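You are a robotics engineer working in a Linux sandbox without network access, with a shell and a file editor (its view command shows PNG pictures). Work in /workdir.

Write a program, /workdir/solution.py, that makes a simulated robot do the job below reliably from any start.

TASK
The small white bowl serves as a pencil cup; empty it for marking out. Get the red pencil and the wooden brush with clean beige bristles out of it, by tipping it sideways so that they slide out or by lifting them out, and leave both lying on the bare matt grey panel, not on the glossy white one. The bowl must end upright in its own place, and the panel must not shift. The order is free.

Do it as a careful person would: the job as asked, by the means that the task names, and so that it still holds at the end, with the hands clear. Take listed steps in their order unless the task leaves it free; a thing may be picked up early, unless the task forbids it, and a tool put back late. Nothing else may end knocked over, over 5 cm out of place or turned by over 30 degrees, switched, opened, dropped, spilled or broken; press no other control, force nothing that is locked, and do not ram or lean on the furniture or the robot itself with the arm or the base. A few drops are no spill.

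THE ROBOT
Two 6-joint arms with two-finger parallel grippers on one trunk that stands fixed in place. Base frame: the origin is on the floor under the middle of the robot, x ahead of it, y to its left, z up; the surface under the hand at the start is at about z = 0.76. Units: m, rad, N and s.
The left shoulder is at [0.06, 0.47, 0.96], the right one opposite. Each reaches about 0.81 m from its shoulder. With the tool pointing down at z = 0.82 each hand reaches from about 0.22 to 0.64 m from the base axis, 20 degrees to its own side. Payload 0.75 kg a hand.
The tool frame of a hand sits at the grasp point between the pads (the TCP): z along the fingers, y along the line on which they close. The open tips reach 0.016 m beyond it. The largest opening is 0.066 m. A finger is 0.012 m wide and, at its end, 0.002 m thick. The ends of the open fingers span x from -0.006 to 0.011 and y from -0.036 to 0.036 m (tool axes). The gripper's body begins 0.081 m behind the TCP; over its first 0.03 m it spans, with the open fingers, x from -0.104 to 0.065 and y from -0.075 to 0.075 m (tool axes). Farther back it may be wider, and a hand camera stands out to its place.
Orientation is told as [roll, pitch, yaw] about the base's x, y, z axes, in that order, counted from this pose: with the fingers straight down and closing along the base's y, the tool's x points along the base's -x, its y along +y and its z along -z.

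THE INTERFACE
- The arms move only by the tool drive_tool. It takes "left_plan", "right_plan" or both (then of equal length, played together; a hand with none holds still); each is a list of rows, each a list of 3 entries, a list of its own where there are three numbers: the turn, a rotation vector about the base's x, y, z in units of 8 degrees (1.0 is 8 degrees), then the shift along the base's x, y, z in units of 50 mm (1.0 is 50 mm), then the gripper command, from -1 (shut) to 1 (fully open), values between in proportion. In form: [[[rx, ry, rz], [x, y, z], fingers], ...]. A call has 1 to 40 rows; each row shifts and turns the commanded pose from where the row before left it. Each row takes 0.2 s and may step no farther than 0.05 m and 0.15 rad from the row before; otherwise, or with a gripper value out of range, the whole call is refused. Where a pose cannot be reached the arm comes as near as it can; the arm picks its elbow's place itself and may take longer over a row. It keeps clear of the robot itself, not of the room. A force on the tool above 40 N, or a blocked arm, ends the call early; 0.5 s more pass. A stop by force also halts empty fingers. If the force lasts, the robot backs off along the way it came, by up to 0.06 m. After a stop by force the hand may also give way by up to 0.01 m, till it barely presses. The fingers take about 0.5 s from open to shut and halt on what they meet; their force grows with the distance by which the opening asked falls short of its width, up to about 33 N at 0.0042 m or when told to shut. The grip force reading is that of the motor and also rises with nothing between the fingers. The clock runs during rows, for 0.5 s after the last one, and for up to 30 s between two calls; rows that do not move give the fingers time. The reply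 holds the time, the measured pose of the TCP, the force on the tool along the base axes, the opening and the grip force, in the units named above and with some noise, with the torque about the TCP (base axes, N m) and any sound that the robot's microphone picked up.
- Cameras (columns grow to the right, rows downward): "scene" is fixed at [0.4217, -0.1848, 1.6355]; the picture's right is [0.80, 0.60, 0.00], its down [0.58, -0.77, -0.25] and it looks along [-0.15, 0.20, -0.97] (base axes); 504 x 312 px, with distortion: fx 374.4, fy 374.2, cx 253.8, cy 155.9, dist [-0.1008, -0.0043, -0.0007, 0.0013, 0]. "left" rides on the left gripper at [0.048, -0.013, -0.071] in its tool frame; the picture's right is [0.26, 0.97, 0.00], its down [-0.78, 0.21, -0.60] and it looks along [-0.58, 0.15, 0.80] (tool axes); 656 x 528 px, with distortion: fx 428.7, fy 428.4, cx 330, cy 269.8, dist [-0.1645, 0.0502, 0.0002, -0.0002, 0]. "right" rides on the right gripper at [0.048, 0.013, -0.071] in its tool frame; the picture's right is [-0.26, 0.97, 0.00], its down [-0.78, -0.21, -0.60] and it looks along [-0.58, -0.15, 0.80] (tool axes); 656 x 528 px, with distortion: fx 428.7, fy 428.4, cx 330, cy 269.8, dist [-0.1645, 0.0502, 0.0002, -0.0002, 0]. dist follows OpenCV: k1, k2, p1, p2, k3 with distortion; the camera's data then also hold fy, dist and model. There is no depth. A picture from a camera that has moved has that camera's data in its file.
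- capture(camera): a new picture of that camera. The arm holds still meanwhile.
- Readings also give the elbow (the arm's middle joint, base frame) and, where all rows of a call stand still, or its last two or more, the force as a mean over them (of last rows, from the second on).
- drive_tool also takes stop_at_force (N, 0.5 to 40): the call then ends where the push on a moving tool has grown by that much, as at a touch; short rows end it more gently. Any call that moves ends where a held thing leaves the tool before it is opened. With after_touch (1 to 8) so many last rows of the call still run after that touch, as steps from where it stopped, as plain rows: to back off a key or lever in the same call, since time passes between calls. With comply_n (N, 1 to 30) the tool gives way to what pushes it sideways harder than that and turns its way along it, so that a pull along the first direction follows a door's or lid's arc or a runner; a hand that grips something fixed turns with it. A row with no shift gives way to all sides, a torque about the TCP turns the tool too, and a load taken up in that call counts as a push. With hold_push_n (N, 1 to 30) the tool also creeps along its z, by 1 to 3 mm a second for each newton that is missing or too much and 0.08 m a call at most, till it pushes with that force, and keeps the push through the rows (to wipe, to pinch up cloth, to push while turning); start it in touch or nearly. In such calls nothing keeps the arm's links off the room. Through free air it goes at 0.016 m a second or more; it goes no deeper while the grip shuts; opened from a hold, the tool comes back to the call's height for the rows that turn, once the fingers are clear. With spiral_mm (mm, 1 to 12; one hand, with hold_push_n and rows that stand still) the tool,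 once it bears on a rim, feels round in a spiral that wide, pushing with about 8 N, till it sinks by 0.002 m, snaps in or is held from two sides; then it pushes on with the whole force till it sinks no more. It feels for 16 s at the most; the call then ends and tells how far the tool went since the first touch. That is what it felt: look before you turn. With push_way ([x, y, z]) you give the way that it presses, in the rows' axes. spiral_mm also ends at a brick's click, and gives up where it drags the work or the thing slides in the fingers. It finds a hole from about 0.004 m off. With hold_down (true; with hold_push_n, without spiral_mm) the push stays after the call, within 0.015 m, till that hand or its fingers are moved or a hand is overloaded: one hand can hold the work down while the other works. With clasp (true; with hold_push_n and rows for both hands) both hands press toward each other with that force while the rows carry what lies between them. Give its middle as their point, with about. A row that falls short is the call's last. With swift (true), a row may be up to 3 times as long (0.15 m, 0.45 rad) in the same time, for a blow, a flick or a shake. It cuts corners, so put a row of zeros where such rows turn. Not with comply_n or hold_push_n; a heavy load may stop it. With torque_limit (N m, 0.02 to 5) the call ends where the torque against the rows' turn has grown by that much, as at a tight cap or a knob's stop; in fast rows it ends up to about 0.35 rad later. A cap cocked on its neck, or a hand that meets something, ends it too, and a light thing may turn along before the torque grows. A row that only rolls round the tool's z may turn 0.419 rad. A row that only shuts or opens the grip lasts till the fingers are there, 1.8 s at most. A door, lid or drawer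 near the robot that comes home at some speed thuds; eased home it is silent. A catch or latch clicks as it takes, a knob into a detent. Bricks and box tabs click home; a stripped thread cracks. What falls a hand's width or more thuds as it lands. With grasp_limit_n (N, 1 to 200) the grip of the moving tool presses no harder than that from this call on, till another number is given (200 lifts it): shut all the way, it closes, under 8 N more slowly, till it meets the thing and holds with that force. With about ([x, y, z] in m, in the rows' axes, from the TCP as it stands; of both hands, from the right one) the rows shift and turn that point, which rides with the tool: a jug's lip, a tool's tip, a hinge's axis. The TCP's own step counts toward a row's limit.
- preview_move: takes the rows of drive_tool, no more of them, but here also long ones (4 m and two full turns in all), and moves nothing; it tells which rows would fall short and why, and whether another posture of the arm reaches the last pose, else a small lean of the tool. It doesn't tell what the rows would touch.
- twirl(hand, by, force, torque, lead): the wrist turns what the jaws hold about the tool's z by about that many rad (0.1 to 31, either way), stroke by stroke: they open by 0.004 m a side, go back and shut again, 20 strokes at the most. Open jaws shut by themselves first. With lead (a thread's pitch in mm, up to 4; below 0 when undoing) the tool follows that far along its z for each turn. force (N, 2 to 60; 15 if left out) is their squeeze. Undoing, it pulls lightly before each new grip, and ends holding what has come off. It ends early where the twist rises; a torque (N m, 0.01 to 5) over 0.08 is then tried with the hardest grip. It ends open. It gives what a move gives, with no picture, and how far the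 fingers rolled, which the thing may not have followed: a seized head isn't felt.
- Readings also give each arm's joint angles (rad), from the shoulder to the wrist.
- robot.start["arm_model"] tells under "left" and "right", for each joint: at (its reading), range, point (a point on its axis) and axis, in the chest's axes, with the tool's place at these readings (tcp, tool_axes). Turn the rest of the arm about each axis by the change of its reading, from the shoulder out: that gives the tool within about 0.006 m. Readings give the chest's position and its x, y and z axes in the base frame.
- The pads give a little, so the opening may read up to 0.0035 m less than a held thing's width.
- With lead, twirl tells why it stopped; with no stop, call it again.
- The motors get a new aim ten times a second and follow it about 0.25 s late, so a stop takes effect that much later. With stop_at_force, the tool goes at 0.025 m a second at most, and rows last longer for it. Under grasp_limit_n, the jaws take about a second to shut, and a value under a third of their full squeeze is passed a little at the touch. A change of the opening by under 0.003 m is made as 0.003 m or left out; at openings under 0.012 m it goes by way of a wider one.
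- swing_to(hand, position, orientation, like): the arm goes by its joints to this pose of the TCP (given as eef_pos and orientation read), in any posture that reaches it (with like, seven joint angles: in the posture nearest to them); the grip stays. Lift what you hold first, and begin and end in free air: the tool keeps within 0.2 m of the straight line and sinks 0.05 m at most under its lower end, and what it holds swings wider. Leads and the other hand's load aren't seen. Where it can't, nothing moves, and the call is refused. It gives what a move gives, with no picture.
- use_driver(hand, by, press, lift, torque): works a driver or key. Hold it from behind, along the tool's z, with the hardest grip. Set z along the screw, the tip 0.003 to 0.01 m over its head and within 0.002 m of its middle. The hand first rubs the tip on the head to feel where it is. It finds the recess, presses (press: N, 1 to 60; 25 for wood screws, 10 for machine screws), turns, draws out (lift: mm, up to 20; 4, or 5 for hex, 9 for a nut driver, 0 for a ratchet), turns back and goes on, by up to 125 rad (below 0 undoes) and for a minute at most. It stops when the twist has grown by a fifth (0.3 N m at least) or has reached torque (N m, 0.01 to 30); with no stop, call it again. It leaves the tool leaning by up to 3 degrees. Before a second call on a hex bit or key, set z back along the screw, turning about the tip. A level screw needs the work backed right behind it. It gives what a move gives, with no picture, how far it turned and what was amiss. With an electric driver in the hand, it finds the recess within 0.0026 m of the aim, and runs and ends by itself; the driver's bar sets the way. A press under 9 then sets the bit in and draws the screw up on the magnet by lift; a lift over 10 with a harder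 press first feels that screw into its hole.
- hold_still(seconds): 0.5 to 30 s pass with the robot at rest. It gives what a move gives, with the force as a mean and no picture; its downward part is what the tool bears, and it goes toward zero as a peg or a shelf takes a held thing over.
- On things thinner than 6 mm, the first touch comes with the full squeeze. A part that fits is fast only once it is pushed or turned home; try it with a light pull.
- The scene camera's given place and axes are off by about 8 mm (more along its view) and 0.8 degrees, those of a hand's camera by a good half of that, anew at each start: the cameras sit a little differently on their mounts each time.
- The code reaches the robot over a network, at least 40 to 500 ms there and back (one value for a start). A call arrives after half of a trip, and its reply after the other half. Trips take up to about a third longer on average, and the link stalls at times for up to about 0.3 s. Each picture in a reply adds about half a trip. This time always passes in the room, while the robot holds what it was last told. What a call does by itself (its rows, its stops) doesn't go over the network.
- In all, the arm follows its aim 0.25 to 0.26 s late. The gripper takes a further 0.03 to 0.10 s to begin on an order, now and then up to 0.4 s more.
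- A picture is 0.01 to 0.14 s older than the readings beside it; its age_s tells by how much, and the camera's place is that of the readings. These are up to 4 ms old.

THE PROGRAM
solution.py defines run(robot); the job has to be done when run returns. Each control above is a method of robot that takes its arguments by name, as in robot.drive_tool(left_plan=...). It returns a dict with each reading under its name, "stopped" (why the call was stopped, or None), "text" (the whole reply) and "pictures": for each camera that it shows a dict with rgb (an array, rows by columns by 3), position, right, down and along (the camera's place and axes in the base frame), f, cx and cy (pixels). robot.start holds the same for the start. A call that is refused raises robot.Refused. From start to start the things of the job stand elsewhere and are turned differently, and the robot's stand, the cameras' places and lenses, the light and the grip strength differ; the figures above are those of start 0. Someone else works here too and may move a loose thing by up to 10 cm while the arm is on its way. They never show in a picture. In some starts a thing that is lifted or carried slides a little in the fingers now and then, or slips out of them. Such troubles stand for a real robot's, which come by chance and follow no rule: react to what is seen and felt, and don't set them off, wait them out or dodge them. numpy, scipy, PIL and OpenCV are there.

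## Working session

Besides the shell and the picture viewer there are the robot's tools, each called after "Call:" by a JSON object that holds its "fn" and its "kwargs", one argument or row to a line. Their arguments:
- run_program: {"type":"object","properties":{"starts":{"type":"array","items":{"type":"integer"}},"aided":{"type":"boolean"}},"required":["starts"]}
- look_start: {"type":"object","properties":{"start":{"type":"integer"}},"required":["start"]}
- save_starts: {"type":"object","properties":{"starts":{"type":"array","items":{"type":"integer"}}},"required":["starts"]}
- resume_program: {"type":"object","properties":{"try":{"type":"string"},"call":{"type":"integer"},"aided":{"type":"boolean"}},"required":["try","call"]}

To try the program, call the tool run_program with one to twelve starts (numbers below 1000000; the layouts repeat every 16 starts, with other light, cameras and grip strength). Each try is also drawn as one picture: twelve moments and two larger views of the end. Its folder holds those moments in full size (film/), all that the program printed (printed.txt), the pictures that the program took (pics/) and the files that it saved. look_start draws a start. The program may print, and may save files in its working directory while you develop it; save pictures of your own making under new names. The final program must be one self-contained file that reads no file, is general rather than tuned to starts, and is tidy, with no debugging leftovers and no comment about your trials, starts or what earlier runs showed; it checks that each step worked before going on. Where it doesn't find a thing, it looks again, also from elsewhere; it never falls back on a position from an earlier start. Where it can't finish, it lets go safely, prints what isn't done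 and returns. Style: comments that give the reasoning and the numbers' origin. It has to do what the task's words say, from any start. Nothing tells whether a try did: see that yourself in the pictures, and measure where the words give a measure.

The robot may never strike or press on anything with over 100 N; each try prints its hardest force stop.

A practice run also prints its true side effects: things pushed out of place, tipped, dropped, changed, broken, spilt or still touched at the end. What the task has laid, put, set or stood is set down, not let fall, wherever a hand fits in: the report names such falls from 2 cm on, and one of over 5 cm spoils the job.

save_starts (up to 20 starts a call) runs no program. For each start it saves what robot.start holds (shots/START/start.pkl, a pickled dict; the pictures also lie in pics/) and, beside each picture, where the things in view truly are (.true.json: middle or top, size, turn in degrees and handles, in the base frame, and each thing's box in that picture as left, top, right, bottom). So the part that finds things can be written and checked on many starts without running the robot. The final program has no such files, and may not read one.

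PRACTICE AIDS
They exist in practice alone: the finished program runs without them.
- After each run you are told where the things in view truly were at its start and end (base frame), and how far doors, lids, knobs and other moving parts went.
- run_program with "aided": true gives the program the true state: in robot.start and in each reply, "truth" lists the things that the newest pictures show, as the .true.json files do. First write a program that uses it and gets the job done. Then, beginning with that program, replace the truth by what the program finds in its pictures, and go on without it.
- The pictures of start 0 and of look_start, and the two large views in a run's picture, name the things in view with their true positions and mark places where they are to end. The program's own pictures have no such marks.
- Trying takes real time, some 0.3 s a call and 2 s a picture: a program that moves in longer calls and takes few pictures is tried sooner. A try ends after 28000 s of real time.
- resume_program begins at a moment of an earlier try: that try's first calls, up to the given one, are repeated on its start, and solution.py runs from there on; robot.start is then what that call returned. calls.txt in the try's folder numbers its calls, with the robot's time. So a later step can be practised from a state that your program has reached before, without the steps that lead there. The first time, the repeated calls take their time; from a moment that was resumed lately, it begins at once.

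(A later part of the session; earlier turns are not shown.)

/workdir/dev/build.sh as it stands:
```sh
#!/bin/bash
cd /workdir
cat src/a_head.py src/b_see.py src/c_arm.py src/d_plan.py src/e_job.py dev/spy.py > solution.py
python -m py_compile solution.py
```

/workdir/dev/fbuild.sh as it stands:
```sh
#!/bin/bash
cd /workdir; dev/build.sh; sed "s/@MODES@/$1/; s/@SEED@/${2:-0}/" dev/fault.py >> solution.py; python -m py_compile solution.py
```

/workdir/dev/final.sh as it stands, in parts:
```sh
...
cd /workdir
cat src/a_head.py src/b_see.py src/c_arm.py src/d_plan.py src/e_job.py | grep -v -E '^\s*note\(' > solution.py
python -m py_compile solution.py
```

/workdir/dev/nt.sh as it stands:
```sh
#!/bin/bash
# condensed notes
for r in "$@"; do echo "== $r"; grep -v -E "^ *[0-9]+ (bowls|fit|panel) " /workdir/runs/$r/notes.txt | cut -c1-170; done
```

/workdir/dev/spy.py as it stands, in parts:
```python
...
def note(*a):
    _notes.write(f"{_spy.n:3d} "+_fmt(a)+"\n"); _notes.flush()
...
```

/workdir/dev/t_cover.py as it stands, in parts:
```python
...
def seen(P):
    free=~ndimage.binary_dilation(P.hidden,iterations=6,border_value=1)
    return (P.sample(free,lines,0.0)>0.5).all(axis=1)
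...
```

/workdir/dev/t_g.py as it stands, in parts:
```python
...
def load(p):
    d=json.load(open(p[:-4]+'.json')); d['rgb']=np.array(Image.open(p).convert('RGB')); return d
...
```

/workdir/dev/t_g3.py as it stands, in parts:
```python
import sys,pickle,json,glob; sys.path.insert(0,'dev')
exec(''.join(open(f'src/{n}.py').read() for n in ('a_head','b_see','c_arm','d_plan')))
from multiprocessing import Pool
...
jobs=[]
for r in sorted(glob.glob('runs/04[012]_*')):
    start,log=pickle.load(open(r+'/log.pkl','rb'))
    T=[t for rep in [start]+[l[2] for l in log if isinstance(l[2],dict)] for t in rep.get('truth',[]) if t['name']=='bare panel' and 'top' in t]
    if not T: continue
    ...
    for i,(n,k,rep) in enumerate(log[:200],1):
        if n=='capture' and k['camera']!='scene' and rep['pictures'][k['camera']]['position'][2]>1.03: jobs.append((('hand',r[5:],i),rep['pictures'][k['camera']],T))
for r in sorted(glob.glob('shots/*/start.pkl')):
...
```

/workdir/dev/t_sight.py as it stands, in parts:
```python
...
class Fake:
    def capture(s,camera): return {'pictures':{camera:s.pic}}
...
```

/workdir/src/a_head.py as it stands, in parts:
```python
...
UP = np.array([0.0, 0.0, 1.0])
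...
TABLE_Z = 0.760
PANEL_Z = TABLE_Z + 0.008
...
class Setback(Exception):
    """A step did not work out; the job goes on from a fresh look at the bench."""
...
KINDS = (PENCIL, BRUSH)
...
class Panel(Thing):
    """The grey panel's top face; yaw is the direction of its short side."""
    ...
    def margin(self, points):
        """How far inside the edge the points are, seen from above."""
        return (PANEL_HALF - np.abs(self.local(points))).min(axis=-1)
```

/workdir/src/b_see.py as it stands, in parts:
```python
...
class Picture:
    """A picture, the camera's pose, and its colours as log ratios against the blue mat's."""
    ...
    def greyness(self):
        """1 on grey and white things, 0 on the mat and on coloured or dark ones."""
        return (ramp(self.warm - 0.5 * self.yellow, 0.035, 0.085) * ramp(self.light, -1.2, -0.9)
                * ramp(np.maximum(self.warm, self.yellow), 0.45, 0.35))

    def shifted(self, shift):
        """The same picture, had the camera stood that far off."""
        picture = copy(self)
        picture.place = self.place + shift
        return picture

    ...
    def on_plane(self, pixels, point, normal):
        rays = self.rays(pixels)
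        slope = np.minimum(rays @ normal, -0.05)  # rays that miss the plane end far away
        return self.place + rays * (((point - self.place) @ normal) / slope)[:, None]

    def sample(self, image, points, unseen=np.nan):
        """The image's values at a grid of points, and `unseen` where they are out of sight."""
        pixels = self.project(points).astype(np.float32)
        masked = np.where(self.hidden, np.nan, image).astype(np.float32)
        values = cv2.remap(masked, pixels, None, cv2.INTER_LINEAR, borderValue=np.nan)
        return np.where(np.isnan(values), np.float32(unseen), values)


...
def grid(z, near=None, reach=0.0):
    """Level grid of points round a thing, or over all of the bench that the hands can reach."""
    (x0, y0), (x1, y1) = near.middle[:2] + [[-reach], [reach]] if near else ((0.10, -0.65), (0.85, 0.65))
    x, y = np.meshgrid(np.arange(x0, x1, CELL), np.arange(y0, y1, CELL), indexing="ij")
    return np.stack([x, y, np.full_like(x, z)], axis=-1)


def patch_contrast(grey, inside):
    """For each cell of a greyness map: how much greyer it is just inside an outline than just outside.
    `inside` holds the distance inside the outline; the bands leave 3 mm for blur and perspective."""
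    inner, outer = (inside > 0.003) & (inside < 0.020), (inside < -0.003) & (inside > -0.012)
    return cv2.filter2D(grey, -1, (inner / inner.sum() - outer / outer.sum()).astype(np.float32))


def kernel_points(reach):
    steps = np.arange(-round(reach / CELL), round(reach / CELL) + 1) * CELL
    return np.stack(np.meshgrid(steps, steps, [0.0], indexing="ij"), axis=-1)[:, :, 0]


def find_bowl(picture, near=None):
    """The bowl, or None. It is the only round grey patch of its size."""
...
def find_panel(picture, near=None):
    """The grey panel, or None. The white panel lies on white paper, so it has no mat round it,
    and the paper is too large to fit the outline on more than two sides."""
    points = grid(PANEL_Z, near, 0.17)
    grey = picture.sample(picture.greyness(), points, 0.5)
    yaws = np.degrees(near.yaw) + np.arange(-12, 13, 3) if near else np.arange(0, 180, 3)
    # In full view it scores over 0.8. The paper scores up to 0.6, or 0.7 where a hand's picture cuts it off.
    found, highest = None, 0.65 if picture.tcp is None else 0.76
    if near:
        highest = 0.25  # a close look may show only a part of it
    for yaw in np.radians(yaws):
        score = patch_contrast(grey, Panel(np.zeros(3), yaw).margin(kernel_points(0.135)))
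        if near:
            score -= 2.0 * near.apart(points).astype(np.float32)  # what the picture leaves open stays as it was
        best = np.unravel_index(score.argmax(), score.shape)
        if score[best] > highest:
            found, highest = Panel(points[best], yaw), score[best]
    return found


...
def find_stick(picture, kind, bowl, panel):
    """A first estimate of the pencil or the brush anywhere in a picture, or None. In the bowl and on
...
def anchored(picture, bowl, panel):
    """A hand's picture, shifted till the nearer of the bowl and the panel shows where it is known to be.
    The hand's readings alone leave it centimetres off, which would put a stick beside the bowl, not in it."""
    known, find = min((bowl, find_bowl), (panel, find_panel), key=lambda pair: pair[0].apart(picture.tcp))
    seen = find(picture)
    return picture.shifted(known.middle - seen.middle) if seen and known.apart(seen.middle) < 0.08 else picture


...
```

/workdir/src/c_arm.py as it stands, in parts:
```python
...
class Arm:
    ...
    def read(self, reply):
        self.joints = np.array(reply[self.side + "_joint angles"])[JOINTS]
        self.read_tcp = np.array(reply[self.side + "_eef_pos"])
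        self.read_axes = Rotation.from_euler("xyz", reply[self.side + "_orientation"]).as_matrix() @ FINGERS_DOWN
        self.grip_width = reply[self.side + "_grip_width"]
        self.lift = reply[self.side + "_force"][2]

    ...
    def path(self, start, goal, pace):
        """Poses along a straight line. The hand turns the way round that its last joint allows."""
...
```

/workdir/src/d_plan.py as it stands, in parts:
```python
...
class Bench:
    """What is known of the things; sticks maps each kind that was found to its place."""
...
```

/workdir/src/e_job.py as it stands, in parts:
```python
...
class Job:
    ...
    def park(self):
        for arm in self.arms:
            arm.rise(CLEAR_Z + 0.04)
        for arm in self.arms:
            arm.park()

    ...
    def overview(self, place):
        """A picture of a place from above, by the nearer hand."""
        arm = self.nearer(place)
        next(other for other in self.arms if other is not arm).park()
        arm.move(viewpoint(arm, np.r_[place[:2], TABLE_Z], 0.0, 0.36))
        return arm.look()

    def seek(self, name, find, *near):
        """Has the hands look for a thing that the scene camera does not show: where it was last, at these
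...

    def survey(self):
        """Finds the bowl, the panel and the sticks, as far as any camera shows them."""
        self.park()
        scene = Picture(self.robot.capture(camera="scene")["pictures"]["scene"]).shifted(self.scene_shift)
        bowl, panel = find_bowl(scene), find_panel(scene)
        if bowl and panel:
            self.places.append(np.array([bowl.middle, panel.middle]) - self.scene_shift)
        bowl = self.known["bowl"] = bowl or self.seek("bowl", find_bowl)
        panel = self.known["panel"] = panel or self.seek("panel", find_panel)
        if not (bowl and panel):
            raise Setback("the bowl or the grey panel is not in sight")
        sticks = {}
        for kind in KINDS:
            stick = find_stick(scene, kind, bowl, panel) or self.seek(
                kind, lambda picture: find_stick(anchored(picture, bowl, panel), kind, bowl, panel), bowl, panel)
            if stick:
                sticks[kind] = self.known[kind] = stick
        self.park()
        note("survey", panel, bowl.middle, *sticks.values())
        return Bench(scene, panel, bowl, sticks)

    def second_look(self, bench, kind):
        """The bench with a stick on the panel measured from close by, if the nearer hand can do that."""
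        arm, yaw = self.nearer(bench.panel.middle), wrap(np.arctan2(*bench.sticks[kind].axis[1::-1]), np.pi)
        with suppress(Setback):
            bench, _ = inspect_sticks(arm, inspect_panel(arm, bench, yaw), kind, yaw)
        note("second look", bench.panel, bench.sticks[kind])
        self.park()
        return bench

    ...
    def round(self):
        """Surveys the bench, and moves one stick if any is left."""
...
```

```bash
cd /workdir && cat > dev/t_g4.py <<'EOF'
import sys,pickle,json,glob; sys.path.insert(0,'dev')
exec(''.join(open(f'src/{n}.py').read() for n in ('a_head','b_see','c_arm','d_plan')))
from multiprocessing import Pool
cv2.setNumThreads(1)
K=[(yaw,Panel(np.zeros(3),yaw).margin(kernel_points(0.135))) for yaw in np.radians(np.arange(0,180,3))]
def best(p,z):
    points=grid(z); grey=p.sample(p.greyness(),points,0.5); b=(0,None,None)
    for yaw,k in K:
        sc=patch_contrast(grey,k)
        i=np.unravel_index(sc.argmax(),sc.shape)
        if sc[i]>b[0]: b=(float(sc[i]),points[i],yaw)
    return b
def one(a):
    tag,d,T=a; p=Picture(d); S=[best(p,PANEL_Z+dz) for dz in (0,-0.018,0.018)]
    s=max(S,key=lambda s:s[0])
    if s[0]<0.45: return None
    centre=p.on_plane(np.array([[328,200]]),PANEL_Z*UP,UP)[0]
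    return tag,np.linalg.norm(s[1][:2]-T[:2])<0.07,S[0][0],s[0],np.linalg.norm(centre[:2]-T[:2])
jobs=[]
for r in sorted(glob.glob('runs/04[012]_*')):
    start,log=pickle.load(open(r+'/log.pkl','rb')); seen=[]
    T=[t for rep in [start]+[l[2] for l in log if isinstance(l[2],dict)] for t in rep.get('truth',[]) if t['name']=='bare panel' and 'top' in t]
    if not T: continue
    T=np.array(T[0]['top'])
    for i,(n,k,rep) in enumerate(log[:200],1):
        if n=='capture' and k['camera']!='scene':
            d=rep['pictures'][k['camera']]
            if d['position'][2]>1.03 and all(np.linalg.norm(np.subtract(d['position'],q))>0.02 for q in seen):
                seen.append(d['position']); jobs.append(((r[5:],i),d,T))
print(len(jobs))
with Pool() as P: R=[r for r in P.map(one,jobs,4) if r]
for name,sel in (('true near',lambda r:r[1] and r[4]<0.09),('true far',lambda r:r[1] and r[4]>=0.09),('false',lambda r:not r[1])):
    A=np.array([r[2:4] for r in R if sel(r)]); print(name,len(A)); print(np.round(np.percentile(A,[0,5,25,50,75,95,100],axis=0).T,2))
EOF
time python dev/t_g4.py
```

```text
103
true near 16
[[0.62 0.63 0.72 0.8  0.86 0.93 0.97]
 [0.8  0.81 0.84 0.87 0.91 0.99 0.99]]
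true far 31
[[0.41 0.47 0.5  0.59 0.67 0.86 0.89]
 [0.46 0.47 0.59 0.67 0.78 0.86 0.89]]
false 25
[[0.4  0.41 0.44 0.48 0.58 0.64 0.67]
 [0.45 0.45 0.47 0.54 0.61 0.67 0.71]]
real	1m50.932s
user	3m34.914s
sys	0m1.711s
```

```bash
cd /workdir && python - <<'EOF'
def sub(path, old, new):
    s=open(path).read()
    assert s.count(old)==1, (path, old, s.count(old))
    open(path,'w').write(s.replace(old,new))
s=open('src/b_see.py').read()
a=s.index('    yaws = np.degrees(near.yaw) + np.arange(-12, 13, 3) if near'); b=s.index('        if near:\n            score -=')
s=s[:a]+'''    # In full view the panel scores 0.8 and more, and the paper up to 0.6.
    found, highest, yaws, scales = None, 0.65, np.arange(0, 180, 3), [1.0]
    if near:
        # A close look may show only a part of it.
        highest, yaws = 0.25, np.degrees(near.yaw) + np.arange(-12, 13, 3)
    elif picture.tcp is not None:
        # A hand's unknown lean changes sizes by up to 6 %; with that leeway the paper scores up to 0.7.
        highest, scales = 0.76, [0.94, 1.0, 1.06]
    for yaw, scale in product(np.radians(yaws), scales):
        score = patch_contrast(grey, Panel(np.zeros(3), yaw).margin(kernel_points(0.135) / scale))
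'''+s[b:]
open('src/b_see.py','w').write(s)

s=open('src/e_job.py').read()
a=s.index('    def survey(self):'); b=s.index('    def second_look(self')
s=s[:a]+'''    def survey(self):
        """Finds the bowl, the panel and the sticks, as far as any camera shows them."""
        self.park()
        view = Picture(self.robot.capture(camera="scene")["pictures"]["scene"]).shifted(self.scene_shift)
        bowl, panel = find_bowl(view), find_panel(view)
        if bowl and panel:
            self.places.append(np.array([bowl.middle, panel.middle]) - self.scene_shift)
            found = {kind: find_stick(view, kind, bowl, panel) for kind in KINDS}
        else:
            # Light has blinded the scene camera. A hand's view of the mat between the arms stands in for it.
            bowl, panel, found = bowl or self.seek("bowl", find_bowl), panel or self.seek("panel", find_panel), {}
            if not (bowl and panel):
                raise Setback("the bowl or the grey panel is not in sight")
            view = self.overview(np.array([0.33, 0.01, TABLE_Z]))
        for kind in KINDS:
            found[kind] = found.get(kind) or self.seek(
                kind, lambda picture: find_stick(anchored(picture, bowl, panel), kind, bowl, panel), bowl, panel)
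        self.park()
        sticks = {kind: stick for kind, stick in found.items() if stick}
        self.known.update(sticks, bowl=bowl, panel=panel)
        note("survey", panel, bowl.middle, *sticks.values())
        return Bench(view, panel, bowl, sticks)

'''+s[b:]
open('src/e_job.py','w').write(s)
EOF
dev/fbuild.sh G;  awk 'length>120' src/*.py
```

```text
(no output)
```

Call:
{"fn": "run_program", "kwargs": {
  "starts": [160,159,132,149,150,151],
  "aided": true
}}

```text
start 160: the program ran to its end; ended at 357 s after 166 calls; force stops 0; side effects: none; picture: runs/043_start160/film.png
truly, at the start (base frame, m): pencil middle [0.435, 0.149, 0.81], turned -90.0 degrees; bare panel top [0.348, -0.121, 0.768], turned -72.0 degrees; paint brush middle [0.46, 0.149, 0.809], turned -93.0 degrees; small bowl middle [0.45, 0.11, 0.786], turned -90.0 degrees; bare panel middle [0.348, -0.121, 0.764], turned -70.0 degrees; unpainted slat middle [0.58, 0.35, 0.764], turned -89.0 degrees; unpainted slat middle [0.586, 0.398, 0.764], turned -90.0 degrees; unpainted slat middle [0.58, 0.446, 0.764], turned -87.0 degrees; unpainted slat middle [0.586, 0.494, 0.764], turned -90.0 degrees; unpainted slat middle [0.58, 0.542, 0.764], turned -91.0 degrees; painted board middle [0.655, -0.064, 0.764], turned -91.0 degrees; lid middle [0.78, 0.25, 0.806], turned -90.0 degrees; red-tipped slat middle [0.677, -0.132, 0.772], turned -92.0 degrees; blue-dabbed slat middle [0.681, -0.105, 0.772], turned -91.0 degrees; red-streaked slat middle [0.682, -0.072, 0.772], turned -92.0 degrees; black paint pot middle [0.78, 0.25, 0.784], turned -90.0 degrees
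truly, at the end (base frame, m): pencil middle [0.354, -0.138, 0.772], turned 171.0 degrees; bare panel top [0.348, -0.121, 0.768], turned -72.0 degrees; paint brush middle [0.348, -0.094, 0.772], turned -10.0 degrees; veined round pebble middle [0.491, -0.54, 0.767], turned 66.0 degrees; small long pebble middle [0.5, -0.528, 0.766], turned -166.0 degrees; round pebble middle [0.5, -0.556, 0.769], turned -29.0 degrees; chipped pebble middle [0.506, -0.54, 0.768], turned 111.0 degrees; small veined angular pebble middle [0.515, -0.53, 0.767], turned 22.0 degrees; speckled round pebble middle [0.499, -0.573, 0.767], turned -142.0 degrees; small veined round pebble middle [0.499, -0.587, 0.767], turned -80.0 degrees; large angular pebble middle [0.529, -0.541, 0.771], turned -136.0 degrees; veined angular pebble middle [0.518, -0.564, 0.767], turned 40.0 degrees; speckled long pebble middle [0.512, -0.579, 0.766], turned 34.0 degrees; speckled round pebble middle [0.5, -0.605, 0.767], turned 147.0 degrees; speckled round pebble middle [0.515, -0.594, 0.77], turned -163.0 degrees; round pebble middle [0.495, -0.624, 0.77], turned 125.0 degrees
The pencil lies on the grey panel.
The brush lies on the grey panel.

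start 159: the program ran to its end; ended at 533 s after 255 calls; force stops 0; side effects: none; picture: runs/043_start159/film.png
truly, at the start (base frame, m): pencil middle [0.435, 0.149, 0.81], turned -90.0 degrees; bare panel top [0.415, -0.138, 0.768], turned 33.0 degrees; paint brush middle [0.46, 0.149, 0.809], turned -93.0 degrees; bare panel middle [0.415, -0.138, 0.764], turned 35.0 degrees; small bowl middle [0.45, 0.11, 0.786], turned -90.0 degrees; unpainted slat middle [0.58, 0.35, 0.764], turned -89.0 degrees; unpainted slat middle [0.586, 0.398, 0.764], turned -90.0 degrees; painted board middle [0.655, -0.064, 0.764], turned -91.0 degrees; red-tipped slat middle [0.677, -0.132, 0.772], turned -92.0 degrees; blue-dabbed slat middle [0.681, -0.105, 0.772], turned -91.0 degrees; red-streaked slat middle [0.682, -0.072, 0.772], turned -92.0 degrees; pink-and-green slat middle [0.682, -0.038, 0.772], turned -90.0 degrees; unpainted slat middle [0.58, 0.446, 0.764], turned -87.0 degrees; red-blotched slat middle [0.682, -0.009, 0.772], turned -88.0 degrees; paper sheet middle [0.65, -0.25, 0.76], its own corners [[0.502, -0.145, 0.76], [0.502, -0.355, 0.761], [0.798, -0.355, 0.761], [0.798, -0.145, 0.76]], 100% lying open; glued panel middle [0.657, -0.243, 0.764], turned -88.0 degrees
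truly, at the end (base frame, m): pencil middle [0.438, -0.132, 0.772], turned -76.0 degrees; bare panel top [0.415, -0.138, 0.768], turned 33.0 degrees; paint brush middle [0.394, -0.161, 0.772], turned 103.0 degrees; veined round pebble middle [0.491, -0.54, 0.767], turned 66.0 degrees; small long pebble middle [0.5, -0.528, 0.766], turned -166.0 degrees; round pebble middle [0.5, -0.556, 0.769], turned -29.0 degrees; chipped pebble middle [0.506, -0.54, 0.768], turned 111.0 degrees; small veined angular pebble middle [0.515, -0.53, 0.767], turned 22.0 degrees; speckled round pebble middle [0.5, -0.573, 0.767], turned -142.0 degrees; small veined round pebble middle [0.499, -0.587, 0.767], turned -80.0 degrees; large angular pebble middle [0.529, -0.541, 0.771], turned -136.0 degrees; veined angular pebble middle [0.519, -0.564, 0.767], turned 40.0 degrees; speckled long pebble middle [0.512, -0.579, 0.766], turned 34.0 degrees; speckled round pebble middle [0.5, -0.605, 0.767], turned 147.0 degrees; speckled round pebble middle [0.515, -0.594, 0.77], turned -163.0 degrees; round pebble middle [0.495, -0.624, 0.77], turned 125.0 degrees
Setback: the left arm stopped: stopped in row 5 (left hand): the held thing left the tool; the commanded pose is now the measured one
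The pencil lies on the grey panel.
The brush lies on the grey panel.

start 132: the program ran to its end; ended at 433 s after 212 calls; force stops 0; side effects: none; picture: runs/043_start132/film.png
truly, at the start (base frame, m): pencil middle [0.485, 0.199, 0.81], turned -90.0 degrees; bare panel top [0.437, -0.152, 0.768], turned -147.0 degrees; paint brush middle [0.51, 0.199, 0.809], turned -93.0 degrees; bare panel middle [0.437, -0.152, 0.764], turned -145.0 degrees; small bowl middle [0.5, 0.16, 0.786], turned -90.0 degrees; unpainted slat middle [0.63, 0.4, 0.764], turned -89.0 degrees; glue brush middle [0.59, -0.363, 0.764], turned 38.0 degrees; unpainted slat middle [0.636, 0.448, 0.764], turned -90.0 degrees; paper sheet middle [0.7, -0.2, 0.76], its own corners [[0.551, -0.095, 0.76], [0.551, -0.305, 0.761], [0.848, -0.305, 0.761], [0.848, -0.095, 0.76]], 100% lying open; glued panel middle [0.707, -0.193, 0.764], turned -88.0 degrees; painted board middle [0.705, -0.014, 0.764], turned -91.0 degrees; red-tipped slat middle [0.727, -0.082, 0.772], turned -92.0 degrees
truly, at the end (base frame, m): pencil middle [0.413, -0.165, 0.772], turned 106.0 degrees; bare panel top [0.437, -0.152, 0.768], turned -147.0 degrees; paint brush middle [0.455, -0.133, 0.772], turned -75.0 degrees; veined round pebble middle [0.541, -0.49, 0.767], turned 66.0 degrees; round pebble middle [0.55, -0.506, 0.769], turned -29.0 degrees; speckled round pebble middle [0.549, -0.523, 0.767], turned -142.0 degrees; chipped pebble middle [0.556, -0.49, 0.768], turned 111.0 degrees; small veined round pebble middle [0.549, -0.537, 0.767], turned -80.0 degrees; speckled round pebble middle [0.55, -0.555, 0.767], turned 147.0 degrees; round pebble middle [0.545, -0.574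, 0.77], turned 125.0 degrees; small veined angular pebble middle [0.565, -0.48, 0.767], turned 22.0 degrees; speckled long pebble middle [0.562, -0.53, 0.766], turned 34.0 degrees; veined angular pebble middle [0.568, -0.514, 0.767], turned 40.0 degrees; speckled round pebble middle [0.565, -0.544, 0.77], turned -163.0 degrees; speckled round pebble middle [0.547, -0.596, 0.768], turned -159.0 degrees; large angular pebble middle [0.579, -0.491, 0.771], turned -136.0 degrees
The pencil lies on the grey panel.
The brush lies on the grey panel.

start 149: the program ran to its end; ended at 348 s after 169 calls; force stops 0; side effects: none; picture: runs/043_start149/film.png
truly, at the start (base frame, m): pencil middle [0.485, 0.199, 0.81], turned -90.0 degrees; bare panel top [0.419, -0.128, 0.768], turned -111.0 degrees; paint brush middle [0.51, 0.199, 0.809], turned -93.0 degrees; bare panel middle [0.419, -0.128, 0.764], turned -109.0 degrees; small bowl middle [0.5, 0.16, 0.786], turned -90.0 degrees; unpainted slat middle [0.63, 0.4, 0.764], turned -89.0 degrees; unpainted slat middle [0.636, 0.448, 0.764], turned -90.0 degrees; unpainted slat middle [0.63, 0.496, 0.764], turned -87.0 degrees; unpainted slat middle [0.636, 0.544, 0.764], turned -90.0 degrees; unpainted slat middle [0.63, 0.592, 0.764], turned -91.0 degrees; painted board middle [0.705, -0.014, 0.764], turned -91.0 degrees; red-tipped slat middle [0.727, -0.082, 0.772], turned -92.0 degrees; blue-dabbed slat middle [0.731, -0.055, 0.772], turned -91.0 degrees; paper sheet middle [0.7, -0.2, 0.76], its own corners [[0.552, -0.095, 0.76], [0.552, -0.305, 0.761], [0.848, -0.305, 0.761], [0.849, -0.095, 0.76]], 100% lying open; red-streaked slat middle [0.732, -0.022, 0.772], turned -92.0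 degrees; glued panel middle [0.707, -0.193, 0.764], turned -88.0 degrees
truly, at the end (base frame, m): pencil middle [0.41, -0.145, 0.772], turned 133.0 degrees; bare panel top [0.419, -0.128, 0.768], turned -112.0 degrees; paint brush middle [0.435, -0.102, 0.772], turned -39.0 degrees; round pebble middle [0.55, -0.506, 0.769], turned -29.0 degrees; small long pebble middle [0.55, -0.478, 0.766], turned -166.0 degrees; speckled round pebble middle [0.55, -0.523, 0.767], turned -142.0 degrees; chipped pebble middle [0.556, -0.49, 0.768], turned 111.0 degrees; small veined round pebble middle [0.549, -0.537, 0.767], turned -80.0 degrees; speckled round pebble middle [0.55, -0.555, 0.767], turned 147.0 degrees; small veined angular pebble middle [0.565, -0.48, 0.767], turned 22.0 degrees; round pebble middle [0.545, -0.574, 0.77], turned 125.0 degrees; speckled long pebble middle [0.562, -0.529, 0.766], turned 34.0 degrees; veined angular pebble middle [0.569, -0.514, 0.767], turned 40.0 degrees; speckled round pebble middle [0.565, -0.544, 0.77], turned -163.0 degrees; large angular pebble middle [0.579, -0.491, 0.771], turned -136.0 degrees; speckled round pebble middle [0.547, -0.596, 0.768], turned -159.0 degrees
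The pencil lies on the grey panel.
The brush lies on the grey panel.

start 150: the program ran to its end; ended at 288 s after 125 calls; force stops 0; side effects: none; picture: runs/043_start150/film.png
truly, at the start (base frame, m): pencil middle [0.435, 0.099, 0.81], turned -90.0 degrees; bare panel top [0.362, -0.15, 0.768], turned -98.0 degrees; paint brush middle [0.46, 0.099, 0.809], turned -93.0 degrees; small bowl middle [0.45, 0.06, 0.786], turned -90.0 degrees; bare panel middle [0.362, -0.15, 0.764], turned -96.0 degrees; unpainted slat middle [0.58, 0.3, 0.764], turned -89.0 degrees; unpainted slat middle [0.586, 0.348, 0.764], turned -90.0 degrees; unpainted slat middle [0.58, 0.396, 0.764], turned -87.0 degrees; painted board middle [0.655, -0.114, 0.764], turned -91.0 degrees; red-blotched slat middle [0.682, -0.059, 0.772], turned -88.0 degrees; pink-and-green slat middle [0.682, -0.088, 0.772], turned -90.0 degrees; red-streaked slat middle [0.682, -0.122, 0.772], turned -92.0 degrees; blue-dabbed slat middle [0.681, -0.155, 0.772], turned -91.0 degrees; red-tipped slat middle [0.677, -0.182, 0.772], turned -92.0 degrees; unpainted slat middle [0.586, 0.444, 0.764], turned -90.0 degrees; lid middle [0.78, 0.11, 0.806], turned -90.0 degrees
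truly, at the end (base frame, m): pencil middle [0.358, -0.12, 0.772], turned -164.0 degrees; bare panel top [0.362, -0.15, 0.768], turned -98.0 degrees; paint brush middle [0.356, -0.157, 0.772], turned -164.0 degrees; veined round pebble middle [0.491, -0.59, 0.767], turned 66.0 degrees; chipped pebble middle [0.506, -0.59, 0.768], turned 111.0 degrees; round pebble middle [0.5, -0.606, 0.769], turned -29.0 degrees; small veined angular pebble middle [0.515, -0.58, 0.767], turned 22.0 degrees; speckled round pebble middle [0.5, -0.623, 0.767], turned -142.0 degrees; glue brush middle [0.54, -0.463, 0.764], turned 38.0 degrees; large angular pebble middle [0.529, -0.591, 0.771], turned -136.0 degrees; small veined round pebble middle [0.499, -0.637, 0.767], turned -80.0 degrees; veined angular pebble middle [0.519, -0.614, 0.767], turned 40.0 degrees; speckled long pebble middle [0.512, -0.629, 0.766], turned 34.0 degrees; speckled round pebble middle [0.5, -0.655, 0.767], turned 147.0 degrees; speckled round pebble middle [0.515, -0.644, 0.77], turned -163.0 degrees; long pebble middle [0.552, -0.58, 0.767], turned 14.0 degrees
The pencil lies on the grey panel.
The brush lies on the grey panel.

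start 151: the program ran to its end; ended at 259 s after 128 calls; force stops 0; side effects: none; picture: runs/043_start151/film.png
truly, at the start (base frame, m): pencil middle [0.435, 0.099, 0.81], turned -90.0 degrees; bare panel top [0.321, -0.14, 0.768], turned 166.0 degrees; paint brush middle [0.46, 0.099, 0.809], turned -93.0 degrees; bare panel middle [0.321, -0.14, 0.764], turned 168.0 degrees; small bowl middle [0.45, 0.06, 0.786], turned -90.0 degrees; painted board middle [0.655, -0.114, 0.764], turned -91.0 degrees; red-tipped slat middle [0.677, -0.182, 0.772], turned -92.0 degrees; blue-dabbed slat middle [0.681, -0.155, 0.772], turned -91.0 degrees; red-streaked slat middle [0.682, -0.122, 0.772], turned -92.0 degrees; pink-and-green slat middle [0.682, -0.088, 0.772], turned -90.0 degrees; red-blotched slat middle [0.682, -0.059, 0.772], turned -88.0 degrees; paper sheet middle [0.65, -0.3, 0.76], its own corners [[0.502, -0.195, 0.76], [0.502, -0.405, 0.761], [0.798, -0.405, 0.761], [0.799, -0.195, 0.76]], 100% lying open; glued panel middle [0.657, -0.293, 0.764], turned -88.0 degrees; glue brush middle [0.54, -0.463, 0.764], turned 38.0 degrees; unpainted slat middle [0.58, 0.3, 0.764], turned -89.0 degrees; unpainted slat middle [0.586, 0.348, 0.764], turned -90.0 degrees
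truly, at the end (base frame, m): pencil middle [0.336, -0.147, 0.772], turned -82.0 degrees; bare panel top [0.321, -0.14, 0.768], turned 166.0 degrees; paint brush middle [0.29, -0.137, 0.772], turned -82.0 degrees; veined round pebble middle [0.491, -0.59, 0.767], turned 66.0 degrees; chipped pebble middle [0.506, -0.59, 0.768], turned 111.0 degrees; round pebble middle [0.5, -0.606, 0.769], turned -29.0 degrees; small veined angular pebble middle [0.515, -0.58, 0.767], turned 22.0 degrees; glue brush middle [0.54, -0.463, 0.764], turned 38.0 degrees; speckled round pebble middle [0.5, -0.623, 0.767], turned -142.0 degrees; large angular pebble middle [0.529, -0.591, 0.771], turned -136.0 degrees; veined angular pebble middle [0.519, -0.614, 0.767], turned 40.0 degrees; small veined round pebble middle [0.499, -0.637, 0.767], turned -80.0 degrees; speckled long pebble middle [0.512, -0.629, 0.766], turned 34.0 degrees; speckled round pebble middle [0.5, -0.655, 0.767], turned 147.0 degrees; long pebble middle [0.552, -0.58, 0.767], turned 14.0 degrees; speckled round pebble middle [0.515, -0.644, 0.77], turned -163.0 degrees
The pencil lies on the grey panel.
The brush lies on the grey panel.
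```

```bash
cd /workdir && dev/nt.sh 043_start159 043_start149 | grep -v "close fit" | cut -c1-200 | grep -v "seek.*None" | head -150
```

```text
== 043_start159
  0 MODE G
  5    TRUE pencil [435. 149. 810.] -90.0 23 [0.778, 0.842]
  5    TRUE paint brush [460. 149. 809.] -93.0 20 [0.776, 0.842]
  5    TRUE bare panel [ 415. -138.  764.] 35.0 0 [0.76, 0.768]
  5    TRUE small bowl [450. 110. 786.] -90.0 0 [0.76, 0.811]
 11 seek bowl [300. 180. 760.] [bowl [430. 116.]]
 13 again [bowl [438. 106.]]
 30 seek panel [480. -60. 760.] [panel [ 438. -146.] yaw 36.0]
 32 again [panel [ 438. -146.] yaw 36.0]
 37 seek pencil [438. 106. 811.] [pen [422.7 144.  811. ] yaw 95.2 rise 21.5]
 39 seek brush [438. 106. 811.] [bru [445.4 140.6 810.9] yaw 93.3 rise 24.1]
 40 survey [panel [ 438. -146.] yaw 36.0] [438. 106. 811.] [pen [422.7 144.  811. ] yaw 95.2 rise 21.5] [bru [445.4 140.6 810.9] yaw 93.3 rise 24.1]
 40 plan [left c=4.0 final=False s=-4 way=1 lean=-10 -> [bru [255.  15. 764.] yaw 90.0 rise 0.0]]
 50 plan [left c=3.9 final=False s=-9 way=1 lean=-5 -> [bru [255.  15. 764.] yaw 75.0 rise 0.0]]
 58 at grasp [-1.5 -0.4 -1. ] [ 0.02  0.   -0.08]
 59 grip 0.0137
 60 STOPPED stopped in row 5 (left hand): the held thing left the tool; the commanded pose is now the measured one time: 113.5 | left_eef_pos: [0.4571, 0.1366, 0.863] | l
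 60 SETBACK Setback('the left arm stopped: stopped in row 5 (left hand): the held thing left the tool; the commanded pose is now the measured one')
 64    TRUE pencil [435. 149. 810.] -89.0 23 [0.778, 0.842]
 64    TRUE paint brush [456. 152. 810.] -91.0 24 [0.772, 0.847]
 66 seek bowl [438. 106. 811.] [bowl [444. 114.]]
 69 seek panel [ 438. -146.  768.] [panel [ 436. -146.] yaw 36.0]
 74 seek pencil [422.7 144.  811. ] [pen [428.  151.6 811. ] yaw 94.7 rise 20.8]
 78 seek brush [444. 114. 811.] [bru [448.8 153.5 811.3] yaw 91.8 rise 24.5]
 79 survey [panel [ 436. -146.] yaw 36.0] [444. 114. 811.] [pen [428.  151.6 811. ] yaw 94.7 rise 20.8] [bru [448.8 153.5 811.3] yaw 91.8 rise 24.5]
 79 plan [left c=5.7 final=False s=-14 way=1 lean=-10 -> [pen [255.   15.  763.8] yaw 90.0 rise 0.0]]
 87 plan [left c=6.2 final=False s=-19 way=1 lean=-5 -> [pen [300.    0.  763.8] yaw 45.0 rise 0.0]]
 95 at grasp [ 0.5  0.3 -1.3] [ 0.11  0.06 -0.32]
 96 grip 0.0047
102 at release [-1.8  2.1 -3. ] [pen [298.2   2.1 770.5] yaw 44.9 rise 0.3]
107    TRUE pencil [303.   5. 764.] -138.0 0 [0.76, 0.768]
107    TRUE paint brush [456. 152. 810.] -92.0 24 [0.772, 0.847]
109 seek bowl [444. 114. 811.] [bowl [446. 114.]]
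112 seek panel [ 436. -146.  768.] [panel [ 436. -146.] yaw 36.0]
118 seek pencil [300.    0.  763.8] [pen [274.1  12.7 768. ] yaw 40.1 rise 0.0]
121 seek brush [448.8 153.5 811.3] [bru [449.4 151.4 811.2] yaw 90.5 rise 23.1]
122 survey [panel [ 436. -146.] yaw 36.0] [446. 114. 811.] [pen [274.1  12.7 768. ] yaw 40.1 rise 0.0] [bru [449.4 151.4 811.2] yaw 90.5 rise 23.1]
122 plan [right c=0.3 final=True s=-0 way=-1 lean=0 -> [pen [ 455.4 -131.9  771.8] yaw 106.0 rise 0.0]]
132 plan [right c=0.3 final=True s=-0 way=-1 lean=0 -> [pen [ 435.9 -119.4  771.8] yaw 105.9 rise 0.0]]
140 felt 0.0000 0.0069 14.4
140 at grasp [-2.1  1.3 -6.9] [ 0.04 -0.52 -0.41]
141 eased [310.2  14.4 773.6]
142 grip 0.0062
148 at release [ 0.5 -0.5 -0.3] [pen [ 436.5 -119.9  771.5] yaw 105.6 rise 0.1]
153    TRUE pencil [ 438. -132.  772.] -76.0 0 [0.768, 0.776]
155 seek bowl [446. 114. 811.] [bowl [446. 114.]]
158 seek panel [ 436. -146.  768.] [panel [ 420. -130.] yaw 36.0]
164 seek pencil [ 435.9 -119.4  771.8] [pen [ 443.5 -114.   768. ] yaw 103.5 rise 0.0]
167 seek brush [449.4 151.4 811.2] [bru [448.8 151.6 811.3] yaw 90.6 rise 23.2]
168 survey [panel [ 420. -130.] yaw 36.0] [446. 114. 811.] [pen [ 443.5 -114.   768. ] yaw 103.5 rise 0.0] [bru [448.8 151.6 811.3] yaw 90.6 rise 23.2]
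168 plan [left c=3.4 final=True s=-1 way=1 lean=-35 -> [bru [ 400.6 -144.1  772. ] yaw 111.0 rise 0.0]]
176 plan [left c=5.1 final=False s=-8 way=-1 lean=-15 -> [bru [255.  15. 764.] yaw -90.0 rise 0.0]]
185 at grasp [ 0.4 -0.9  0.5] [-0.31  0.24 -0.19]
186 grip 0.0144
193 at release [ 1.6 -1.   0.7] [bru [256.5  14.  775.6] yaw -90.4 rise 0.1]
198    TRUE paint brush [259.  13. 764.] 86.0 0 [0.759, 0.769]
200    TRUE small bowl [451. 109. 786.] -90.0 0 [0.76, 0.811]
200 seek bowl [446. 114. 811.] [bowl [448. 114.]]
203 seek panel [ 420. -130.  768.] [panel [ 420. -128.] yaw 36.0]
209 seek pencil [ 443.5 -114.   768. ] [pen [ 445.6 -125.2  768. ] yaw 102.8 rise 0.0]
212 seek brush [255.  15. 764.] [bru [250.   22.8 768. ] yaw -92.3 rise 0.0]
213 survey [panel [ 420. -128.] yaw 36.0] [448. 114. 811.] [pen [ 445.6 -125.2  768. ] yaw 102.8 rise 0.0] [bru [250.   22.8 768. ] yaw -92.3 rise 0.0]
213 plan [right c=0.1 final=True s=-0 way=1 lean=-0 -> [bru [ 397.3 -144.5  772. ] yaw -74.0 rise 0.0]]
221 plan [right c=0.1 final=True s=-0 way=1 lean=-0 -> [bru [ 393.9 -149.7  772. ] yaw -74.1 rise 0.0]]
229 at grasp [ 0.3 -1.  -1.6] [0.13 0.04 0.33]
230 grip 0.0129
236 at release [-0.5 -0.6  0.3] [bru [ 393.3 -150.3  776.1] yaw -74.6 rise 0.1]
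241    TRUE paint brush [ 394. -161.  772.] 103.0 0 [0.767, 0.777]
243 seek bowl [448. 114. 811.] [bowl [448. 114.]]
246 seek panel [ 420. -128.  768.] [panel [ 420. -128.] yaw 36.0]
252 seek pencil [ 445.6 -125.2  768. ] [pen [ 445.4 -123.1  768. ] yaw 103.5 rise 0.0]
254 seek brush [ 393.9 -149.7  772. ] [bru [ 404.1 -151.9  768. ] yaw -76.8 rise 0.0]
255 survey [panel [ 420. -128.] yaw 36.0] [448. 114. 811.] [pen [ 445.4 -123.1  768. ] yaw 103.5 rise 0.0] [bru [ 404.1 -151.9  768. ] yaw -76.8 rise 0.0]
255 cpu 65.0
== 043_start149
  0 MODE G
  5    TRUE pencil [485. 199. 810.] -90.0 23 [0.778, 0.842]
  5    TRUE paint brush [510. 199. 809.] -93.0 20 [0.776, 0.842]
  9    TRUE small bowl [500. 160. 786.] -90.0 0 [0.76, 0.811]
 13    TRUE bare panel [ 419. -128.  764.] -109.0 0 [0.76, 0.768]
 13 seek bowl [480. 180. 760.] [bowl [516. 164.]]
 28 seek panel [300. -60. 760.] [panel [ 450. -130.] yaw 69.0]
 30 again [panel [ 440. -132.] yaw 69.0]
 35 seek pencil [516. 164. 811.] [pen [501.4 198.2 811.1] yaw 90.9 rise 21.7]
 37 seek brush [516. 164. 811.] [bru [526.7 199.5 811.1] yaw 88.8 rise 24.5]
 38 survey [panel [ 440. -132.] yaw 69.0] [516. 164. 811.] [pen [501.4 198.2 811.1] yaw 90.9 rise 21.7] [bru [526.7 199.5 811.1] yaw 88.8 rise 24.5]
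 38 plan [left c=4.4 final=True s=-6 way=1 lean=-35 -> [bru [457.2 -87.2 772. ] yaw 149.0 rise 0.0]]
 48 plan [left c=3.7 final=True s=-11 way=1 lean=-35 -> [bru [ 429.4 -107.7  772. ] yaw 139.3 rise 0.0]]
 56 at grasp [ 0.1  0.3 -0.4] [-0.4  -0.22 -0.35]
 57 grip 0.0141
 63 at release [ 0.2  1.8 -3.9] [bru [ 429.6 -105.9  782.1] yaw 139.4 rise 0.2]
 68    TRUE pencil [485. 198. 810.] -89.0 23 [0.778, 0.842]
 68    TRUE paint brush [ 435. -102.  772.] -39.0 0 [0.767, 0.777]
 70    TRUE small bowl [500. 160. 786.] -89.0 0 [0.76, 0.811]
 70    TRUE bare panel [ 419. -128.  764.] -110.0 0 [0.76, 0.768]
 70 seek bowl [516. 164. 811.] [bowl [502. 158.]]
 73 seek panel [ 440. -132.  768.] [panel [ 440. -132.] yaw 69.0]
 78 seek pencil [501.4 198.2 811.1] [pen [488.5 197.6 811. ] yaw 91.0 rise 20.6]
 81 seek brush [ 429.4 -107.7  772. ] [bru [ 458.8 -106.2  768. ] yaw 140.8 rise 0.0]
 82 survey [panel [ 440. -132.] yaw 69.0] [502. 158. 811.] [pen [488.5 197.6 811. ] yaw 91.0 rise 20.6] [bru [ 458.8 -106.2  768. ] yaw 140.8 rise 0.0]
 82 plan [left c=5.1 final=False s=-14 way=1 lean=-10 -> [pen [345.   15.  763.8] yaw 60.0 rise 0.0]]
 90 plan [left c=4.6 final=False s=-9 way=1 lean=-5 -> [pen [315.   15.  763.8] yaw 60.0 rise 0.0]]
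 98 at grasp [-0.7 -0.6  0.1] [ 0.28  0.13 -0.09]
 99 grip 0.0046
105 at release [ 1.9 -1.7  0.7] [pen [317.   13.3 774.8] yaw 60.0 rise 0.1]
110    TRUE pencil [318.  17. 764.] -118.0 18 [0.759, 0.769]
112 seek bowl [502. 158. 811.] [bowl [506. 156.]]
115 seek panel [ 440. -132.  768.] [panel [ 440. -132.] yaw 69.0]
120 seek pencil [315.   15.  763.8] [pen [324.3   6.4 768. ] yaw 62.0 rise 0.0]
123 seek brush [ 458.8 -106.2  768. ] [bru [ 460.2 -108.5  768. ] yaw 140.4 rise 0.0]
124 survey [panel [ 440. -132.] yaw 69.0] [506. 156. 811.] [pen [324.3   6.4 768. ] yaw 62.0 rise 0.0] [bru [ 460.2 -108.5  768. ] yaw 140.4 rise 0.0]
124 plan [right c=0.3 final=True s=-0 way=-1 lean=0 -> [pen [ 432.8 -150.7  771.8] yaw -46.0 rise 0.0]]
134 plan [right c=0.3 final=True s=-0 way=-1 lean=0 -> [pen [ 412.3 -142.4  771.8] yaw -45.5 rise 0.0]]
142 felt 0.0000 0.0037 10.3
142 at grasp [-1.6 -1.8 -3.7] [ 0.22 -0.4  -0.08]
143 eased [321.4  28.8 776. ]
144 grip 0.0060
150 at release [-0.2  0.1 -1. ] [pen [ 412.2 -142.4  772.8] yaw -45.7 rise 0.1]
155    TRUE pencil [ 410. -145.  772.] 133.0 36 [0.766, 0.777]
157 seek bowl [506. 156. 811.] [bowl [506. 154.]]
160 seek panel [ 440. -132.  768.] [panel [ 422. -122.] yaw 69.0]
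166 seek pencil [ 412.3 -142.4  771.8] [pen [ 416.6 -141.8  768. ] yaw -47.4 rise 0.0]
168 seek brush [ 460.2 -108.5  768. ] [bru [442.4 -99.5 768. ] yaw 139.6 rise 0.0]
169 survey [panel [ 422. -122.] yaw 69.0] [506. 154. 811.] [pen [ 416.6 -141.8  768. ] yaw -47.4 rise 0.0] [bru [442.4 -99.5 768. ] yaw 139.6 rise 0.0]
169 cpu 48.7
```

```bash
cd /workdir && dev/fbuild.sh E
```

```text
(no output)
```

Call:
{"fn": "run_program", "kwargs": {
  "starts": [156,148,155],
  "aided": true
}}

```text
start 156: the program ran to its end; ended at 313 s after 129 calls; force stops 0; side effects: none; picture: runs/044_start156/film.png
truly, at the start (base frame, m): pencil middle [0.435, 0.099, 0.81], turned -90.0 degrees; bare panel top [0.389, -0.119, 0.768], turned -6.0 degrees; paint brush middle [0.46, 0.099, 0.809], turned -93.0 degrees; bare panel middle [0.389, -0.119, 0.764], turned -4.0 degrees; small bowl middle [0.45, 0.06, 0.786], turned -90.0 degrees; unpainted slat middle [0.58, 0.3, 0.764], turned -89.0 degrees; painted board middle [0.655, -0.114, 0.764], turned -91.0 degrees; pink-and-green slat middle [0.682, -0.088, 0.772], turned -90.0 degrees; red-streaked slat middle [0.682, -0.122, 0.772], turned -92.0 degrees; blue-dabbed slat middle [0.681, -0.155, 0.772], turned -91.0 degrees; red-blotched slat middle [0.682, -0.059, 0.772], turned -88.0 degrees; red-tipped slat middle [0.677, -0.182, 0.772], turned -92.0 degrees; unpainted slat middle [0.586, 0.348, 0.764], turned -90.0 degrees; paper sheet middle [0.65, -0.3, 0.76], its own corners [[0.502, -0.195, 0.76], [0.502, -0.405, 0.761], [0.798, -0.405, 0.761], [0.799, -0.195, 0.76]], 100% lying open; glued panel middle [0.657, -0.293, 0.764], turned -88.0 degrees; unpainted slat middle [0.58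, 0.396, 0.764], turned -87.0 degrees
truly, at the end (base frame, m): pencil middle [0.416, -0.121, 0.772], turned -115.0 degrees; bare panel top [0.389, -0.119, 0.768], turned -6.0 degrees; paint brush middle [0.339, -0.114, 0.772], turned -99.0 degrees; veined round pebble middle [0.491, -0.59, 0.767], turned 66.0 degrees; chipped pebble middle [0.506, -0.59, 0.768], turned 111.0 degrees; round pebble middle [0.5, -0.606, 0.769], turned -29.0 degrees; small veined angular pebble middle [0.515, -0.58, 0.767], turned 22.0 degrees; glue brush middle [0.54, -0.463, 0.764], turned 38.0 degrees; speckled round pebble middle [0.5, -0.623, 0.767], turned -142.0 degrees; large angular pebble middle [0.529, -0.591, 0.771], turned -136.0 degrees; veined angular pebble middle [0.519, -0.614, 0.767], turned 40.0 degrees; small veined round pebble middle [0.499, -0.637, 0.767], turned -80.0 degrees; speckled long pebble middle [0.512, -0.629, 0.766], turned 34.0 degrees; long pebble middle [0.552, -0.58, 0.767], turned 14.0 degrees; speckled round pebble middle [0.515, -0.644, 0.77], turned -163.0 degrees; angular pebble middle [0.537, -0.615, 0.769], turned -60.0 degrees
The pencil lies on the grey panel.
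The brush lies on the grey panel.

start 148: the program ran to its end; ended at 316 s after 163 calls; force stops 0; side effects: none; picture: runs/044_start148/film.png
truly, at the start (base frame, m): pencil middle [0.485, 0.199, 0.81], turned -90.0 degrees; bare panel top [0.437, -0.152, 0.768], turned -147.0 degrees; paint brush middle [0.51, 0.199, 0.809], turned -93.0 degrees; bare panel middle [0.437, -0.152, 0.764], turned -145.0 degrees; small bowl middle [0.5, 0.16, 0.786], turned -90.0 degrees; unpainted slat middle [0.63, 0.4, 0.764], turned -89.0 degrees; unpainted slat middle [0.636, 0.448, 0.764], turned -90.0 degrees; unpainted slat middle [0.63, 0.496, 0.764], turned -87.0 degrees; unpainted slat middle [0.636, 0.544, 0.764], turned -90.0 degrees; unpainted slat middle [0.63, 0.592, 0.764], turned -91.0 degrees; painted board middle [0.705, -0.014, 0.764], turned -91.0 degrees; red-tipped slat middle [0.727, -0.082, 0.772], turned -92.0 degrees; lid middle [0.83, 0.3, 0.806], turned -90.0 degrees; blue-dabbed slat middle [0.731, -0.055, 0.772], turned -91.0 degrees; paper sheet middle [0.7, -0.2, 0.76], its own corners [[0.551, -0.095, 0.76], [0.551, -0.305, 0.761], [0.848, -0.305, 0.761], [0.848, -0.095, 0.76]], 100% lying open; red-streaked slat middle [0.732, -0.022, 0.772], turned -92.0 degrees
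truly, at the end (base frame, m): pencil middle [0.458, -0.137, 0.772], turned -75.0 degrees; bare panel top [0.437, -0.152, 0.768], turned -147.0 degrees; paint brush middle [0.413, -0.166, 0.772], turned -74.0 degrees; round pebble middle [0.55, -0.506, 0.769], turned -29.0 degrees; small long pebble middle [0.55, -0.478, 0.766], turned -166.0 degrees; speckled round pebble middle [0.549, -0.523, 0.767], turned -142.0 degrees; chipped pebble middle [0.556, -0.49, 0.768], turned 111.0 degrees; small veined round pebble middle [0.549, -0.537, 0.767], turned -80.0 degrees; speckled round pebble middle [0.55, -0.555, 0.767], turned 147.0 degrees; round pebble middle [0.545, -0.574, 0.77], turned 125.0 degrees; small veined angular pebble middle [0.565, -0.48, 0.767], turned 22.0 degrees; speckled long pebble middle [0.562, -0.53, 0.766], turned 34.0 degrees; veined angular pebble middle [0.568, -0.514, 0.767], turned 40.0 degrees; speckled round pebble middle [0.565, -0.544, 0.77], turned -163.0 degrees; speckled round pebble middle [0.547, -0.596, 0.768], turned -159.0 degrees; large angular pebble middle [0.579, -0.491, 0.771], turned -136.0 degrees
Setback: the left arm stopped: stopped in row 7 (left hand): the held thing left the tool; the commanded pose is now the measured one
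The pencil lies on the grey panel.
The brush lies on the grey panel.

start 155: the program ran to its end; ended at 126 s after 72 calls; force stops 0; side effects: none; picture: runs/044_start155/film.png
truly, at the start (base frame, m): pencil middle [0.435, 0.049, 0.81], turned -90.0 degrees; bare panel top [0.418, -0.232, 0.768], turned -72.0 degrees; paint brush middle [0.46, 0.049, 0.809], turned -93.0 degrees; bare panel middle [0.418, -0.232, 0.764], turned -70.0 degrees; small bowl middle [0.45, 0.01, 0.786], turned -90.0 degrees; painted board middle [0.655, -0.164, 0.764], turned -91.0 degrees; unpainted slat middle [0.58, 0.25, 0.764], turned -89.0 degrees; red-tipped slat middle [0.677, -0.232, 0.772], turned -92.0 degrees; blue-dabbed slat middle [0.681, -0.205, 0.772], turned -91.0 degrees; red-streaked slat middle [0.682, -0.172, 0.772], turned -92.0 degrees; pink-and-green slat middle [0.682, -0.139, 0.772], turned -90.0 degrees; red-blotched slat middle [0.682, -0.109, 0.772], turned -88.0 degrees; paper sheet middle [0.65, -0.35, 0.76], its own corners [[0.501, -0.245, 0.76], [0.501, -0.455, 0.761], [0.798, -0.455, 0.761], [0.798, -0.245, 0.76]], 100% lying open; glued panel middle [0.657, -0.343, 0.764], turned -88.0 degrees; unpainted slat middle [0.586, 0.298, 0.764], turned -90.0 degrees; unpainted slat middle [0.58, 0.346, 0.764], turned -87.0 degrees
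truly, at the end (base frame, m): pencil middle [0.404, -0.199, 0.772], turned -140.0 degrees; bare panel top [0.418, -0.232, 0.768], turned -72.0 degrees; paint brush middle [0.422, -0.238, 0.772], turned -138.0 degrees; glue brush middle [0.54, -0.513, 0.764], turned 38.0 degrees; veined round pebble middle [0.491, -0.64, 0.767], turned 66.0 degrees; chipped pebble middle [0.506, -0.64, 0.768], turned 111.0 degrees; small veined angular pebble middle [0.515, -0.63, 0.767], turned 22.0 degrees; round pebble middle [0.5, -0.656, 0.769], turned -29.0 degrees; bare panel middle [0.418, -0.232, 0.764], turned -70.0 degrees; large angular pebble middle [0.529, -0.641, 0.771], turned -136.0 degrees; speckled round pebble middle [0.499, -0.673, 0.767], turned -142.0 degrees; veined angular pebble middle [0.518, -0.664, 0.767], turned 40.0 degrees; long pebble middle [0.552, -0.63, 0.767], turned 14.0 degrees; speckled long pebble middle [0.512, -0.679, 0.766], turned 34.0 degrees; angular pebble middle [0.537, -0.665, 0.769], turned -60.0 degrees; angular pebble middle [0.546, -0.65, 0.768], turned 112.0 degrees
The pencil lies on the grey panel.
The brush lies on the grey panel.
```

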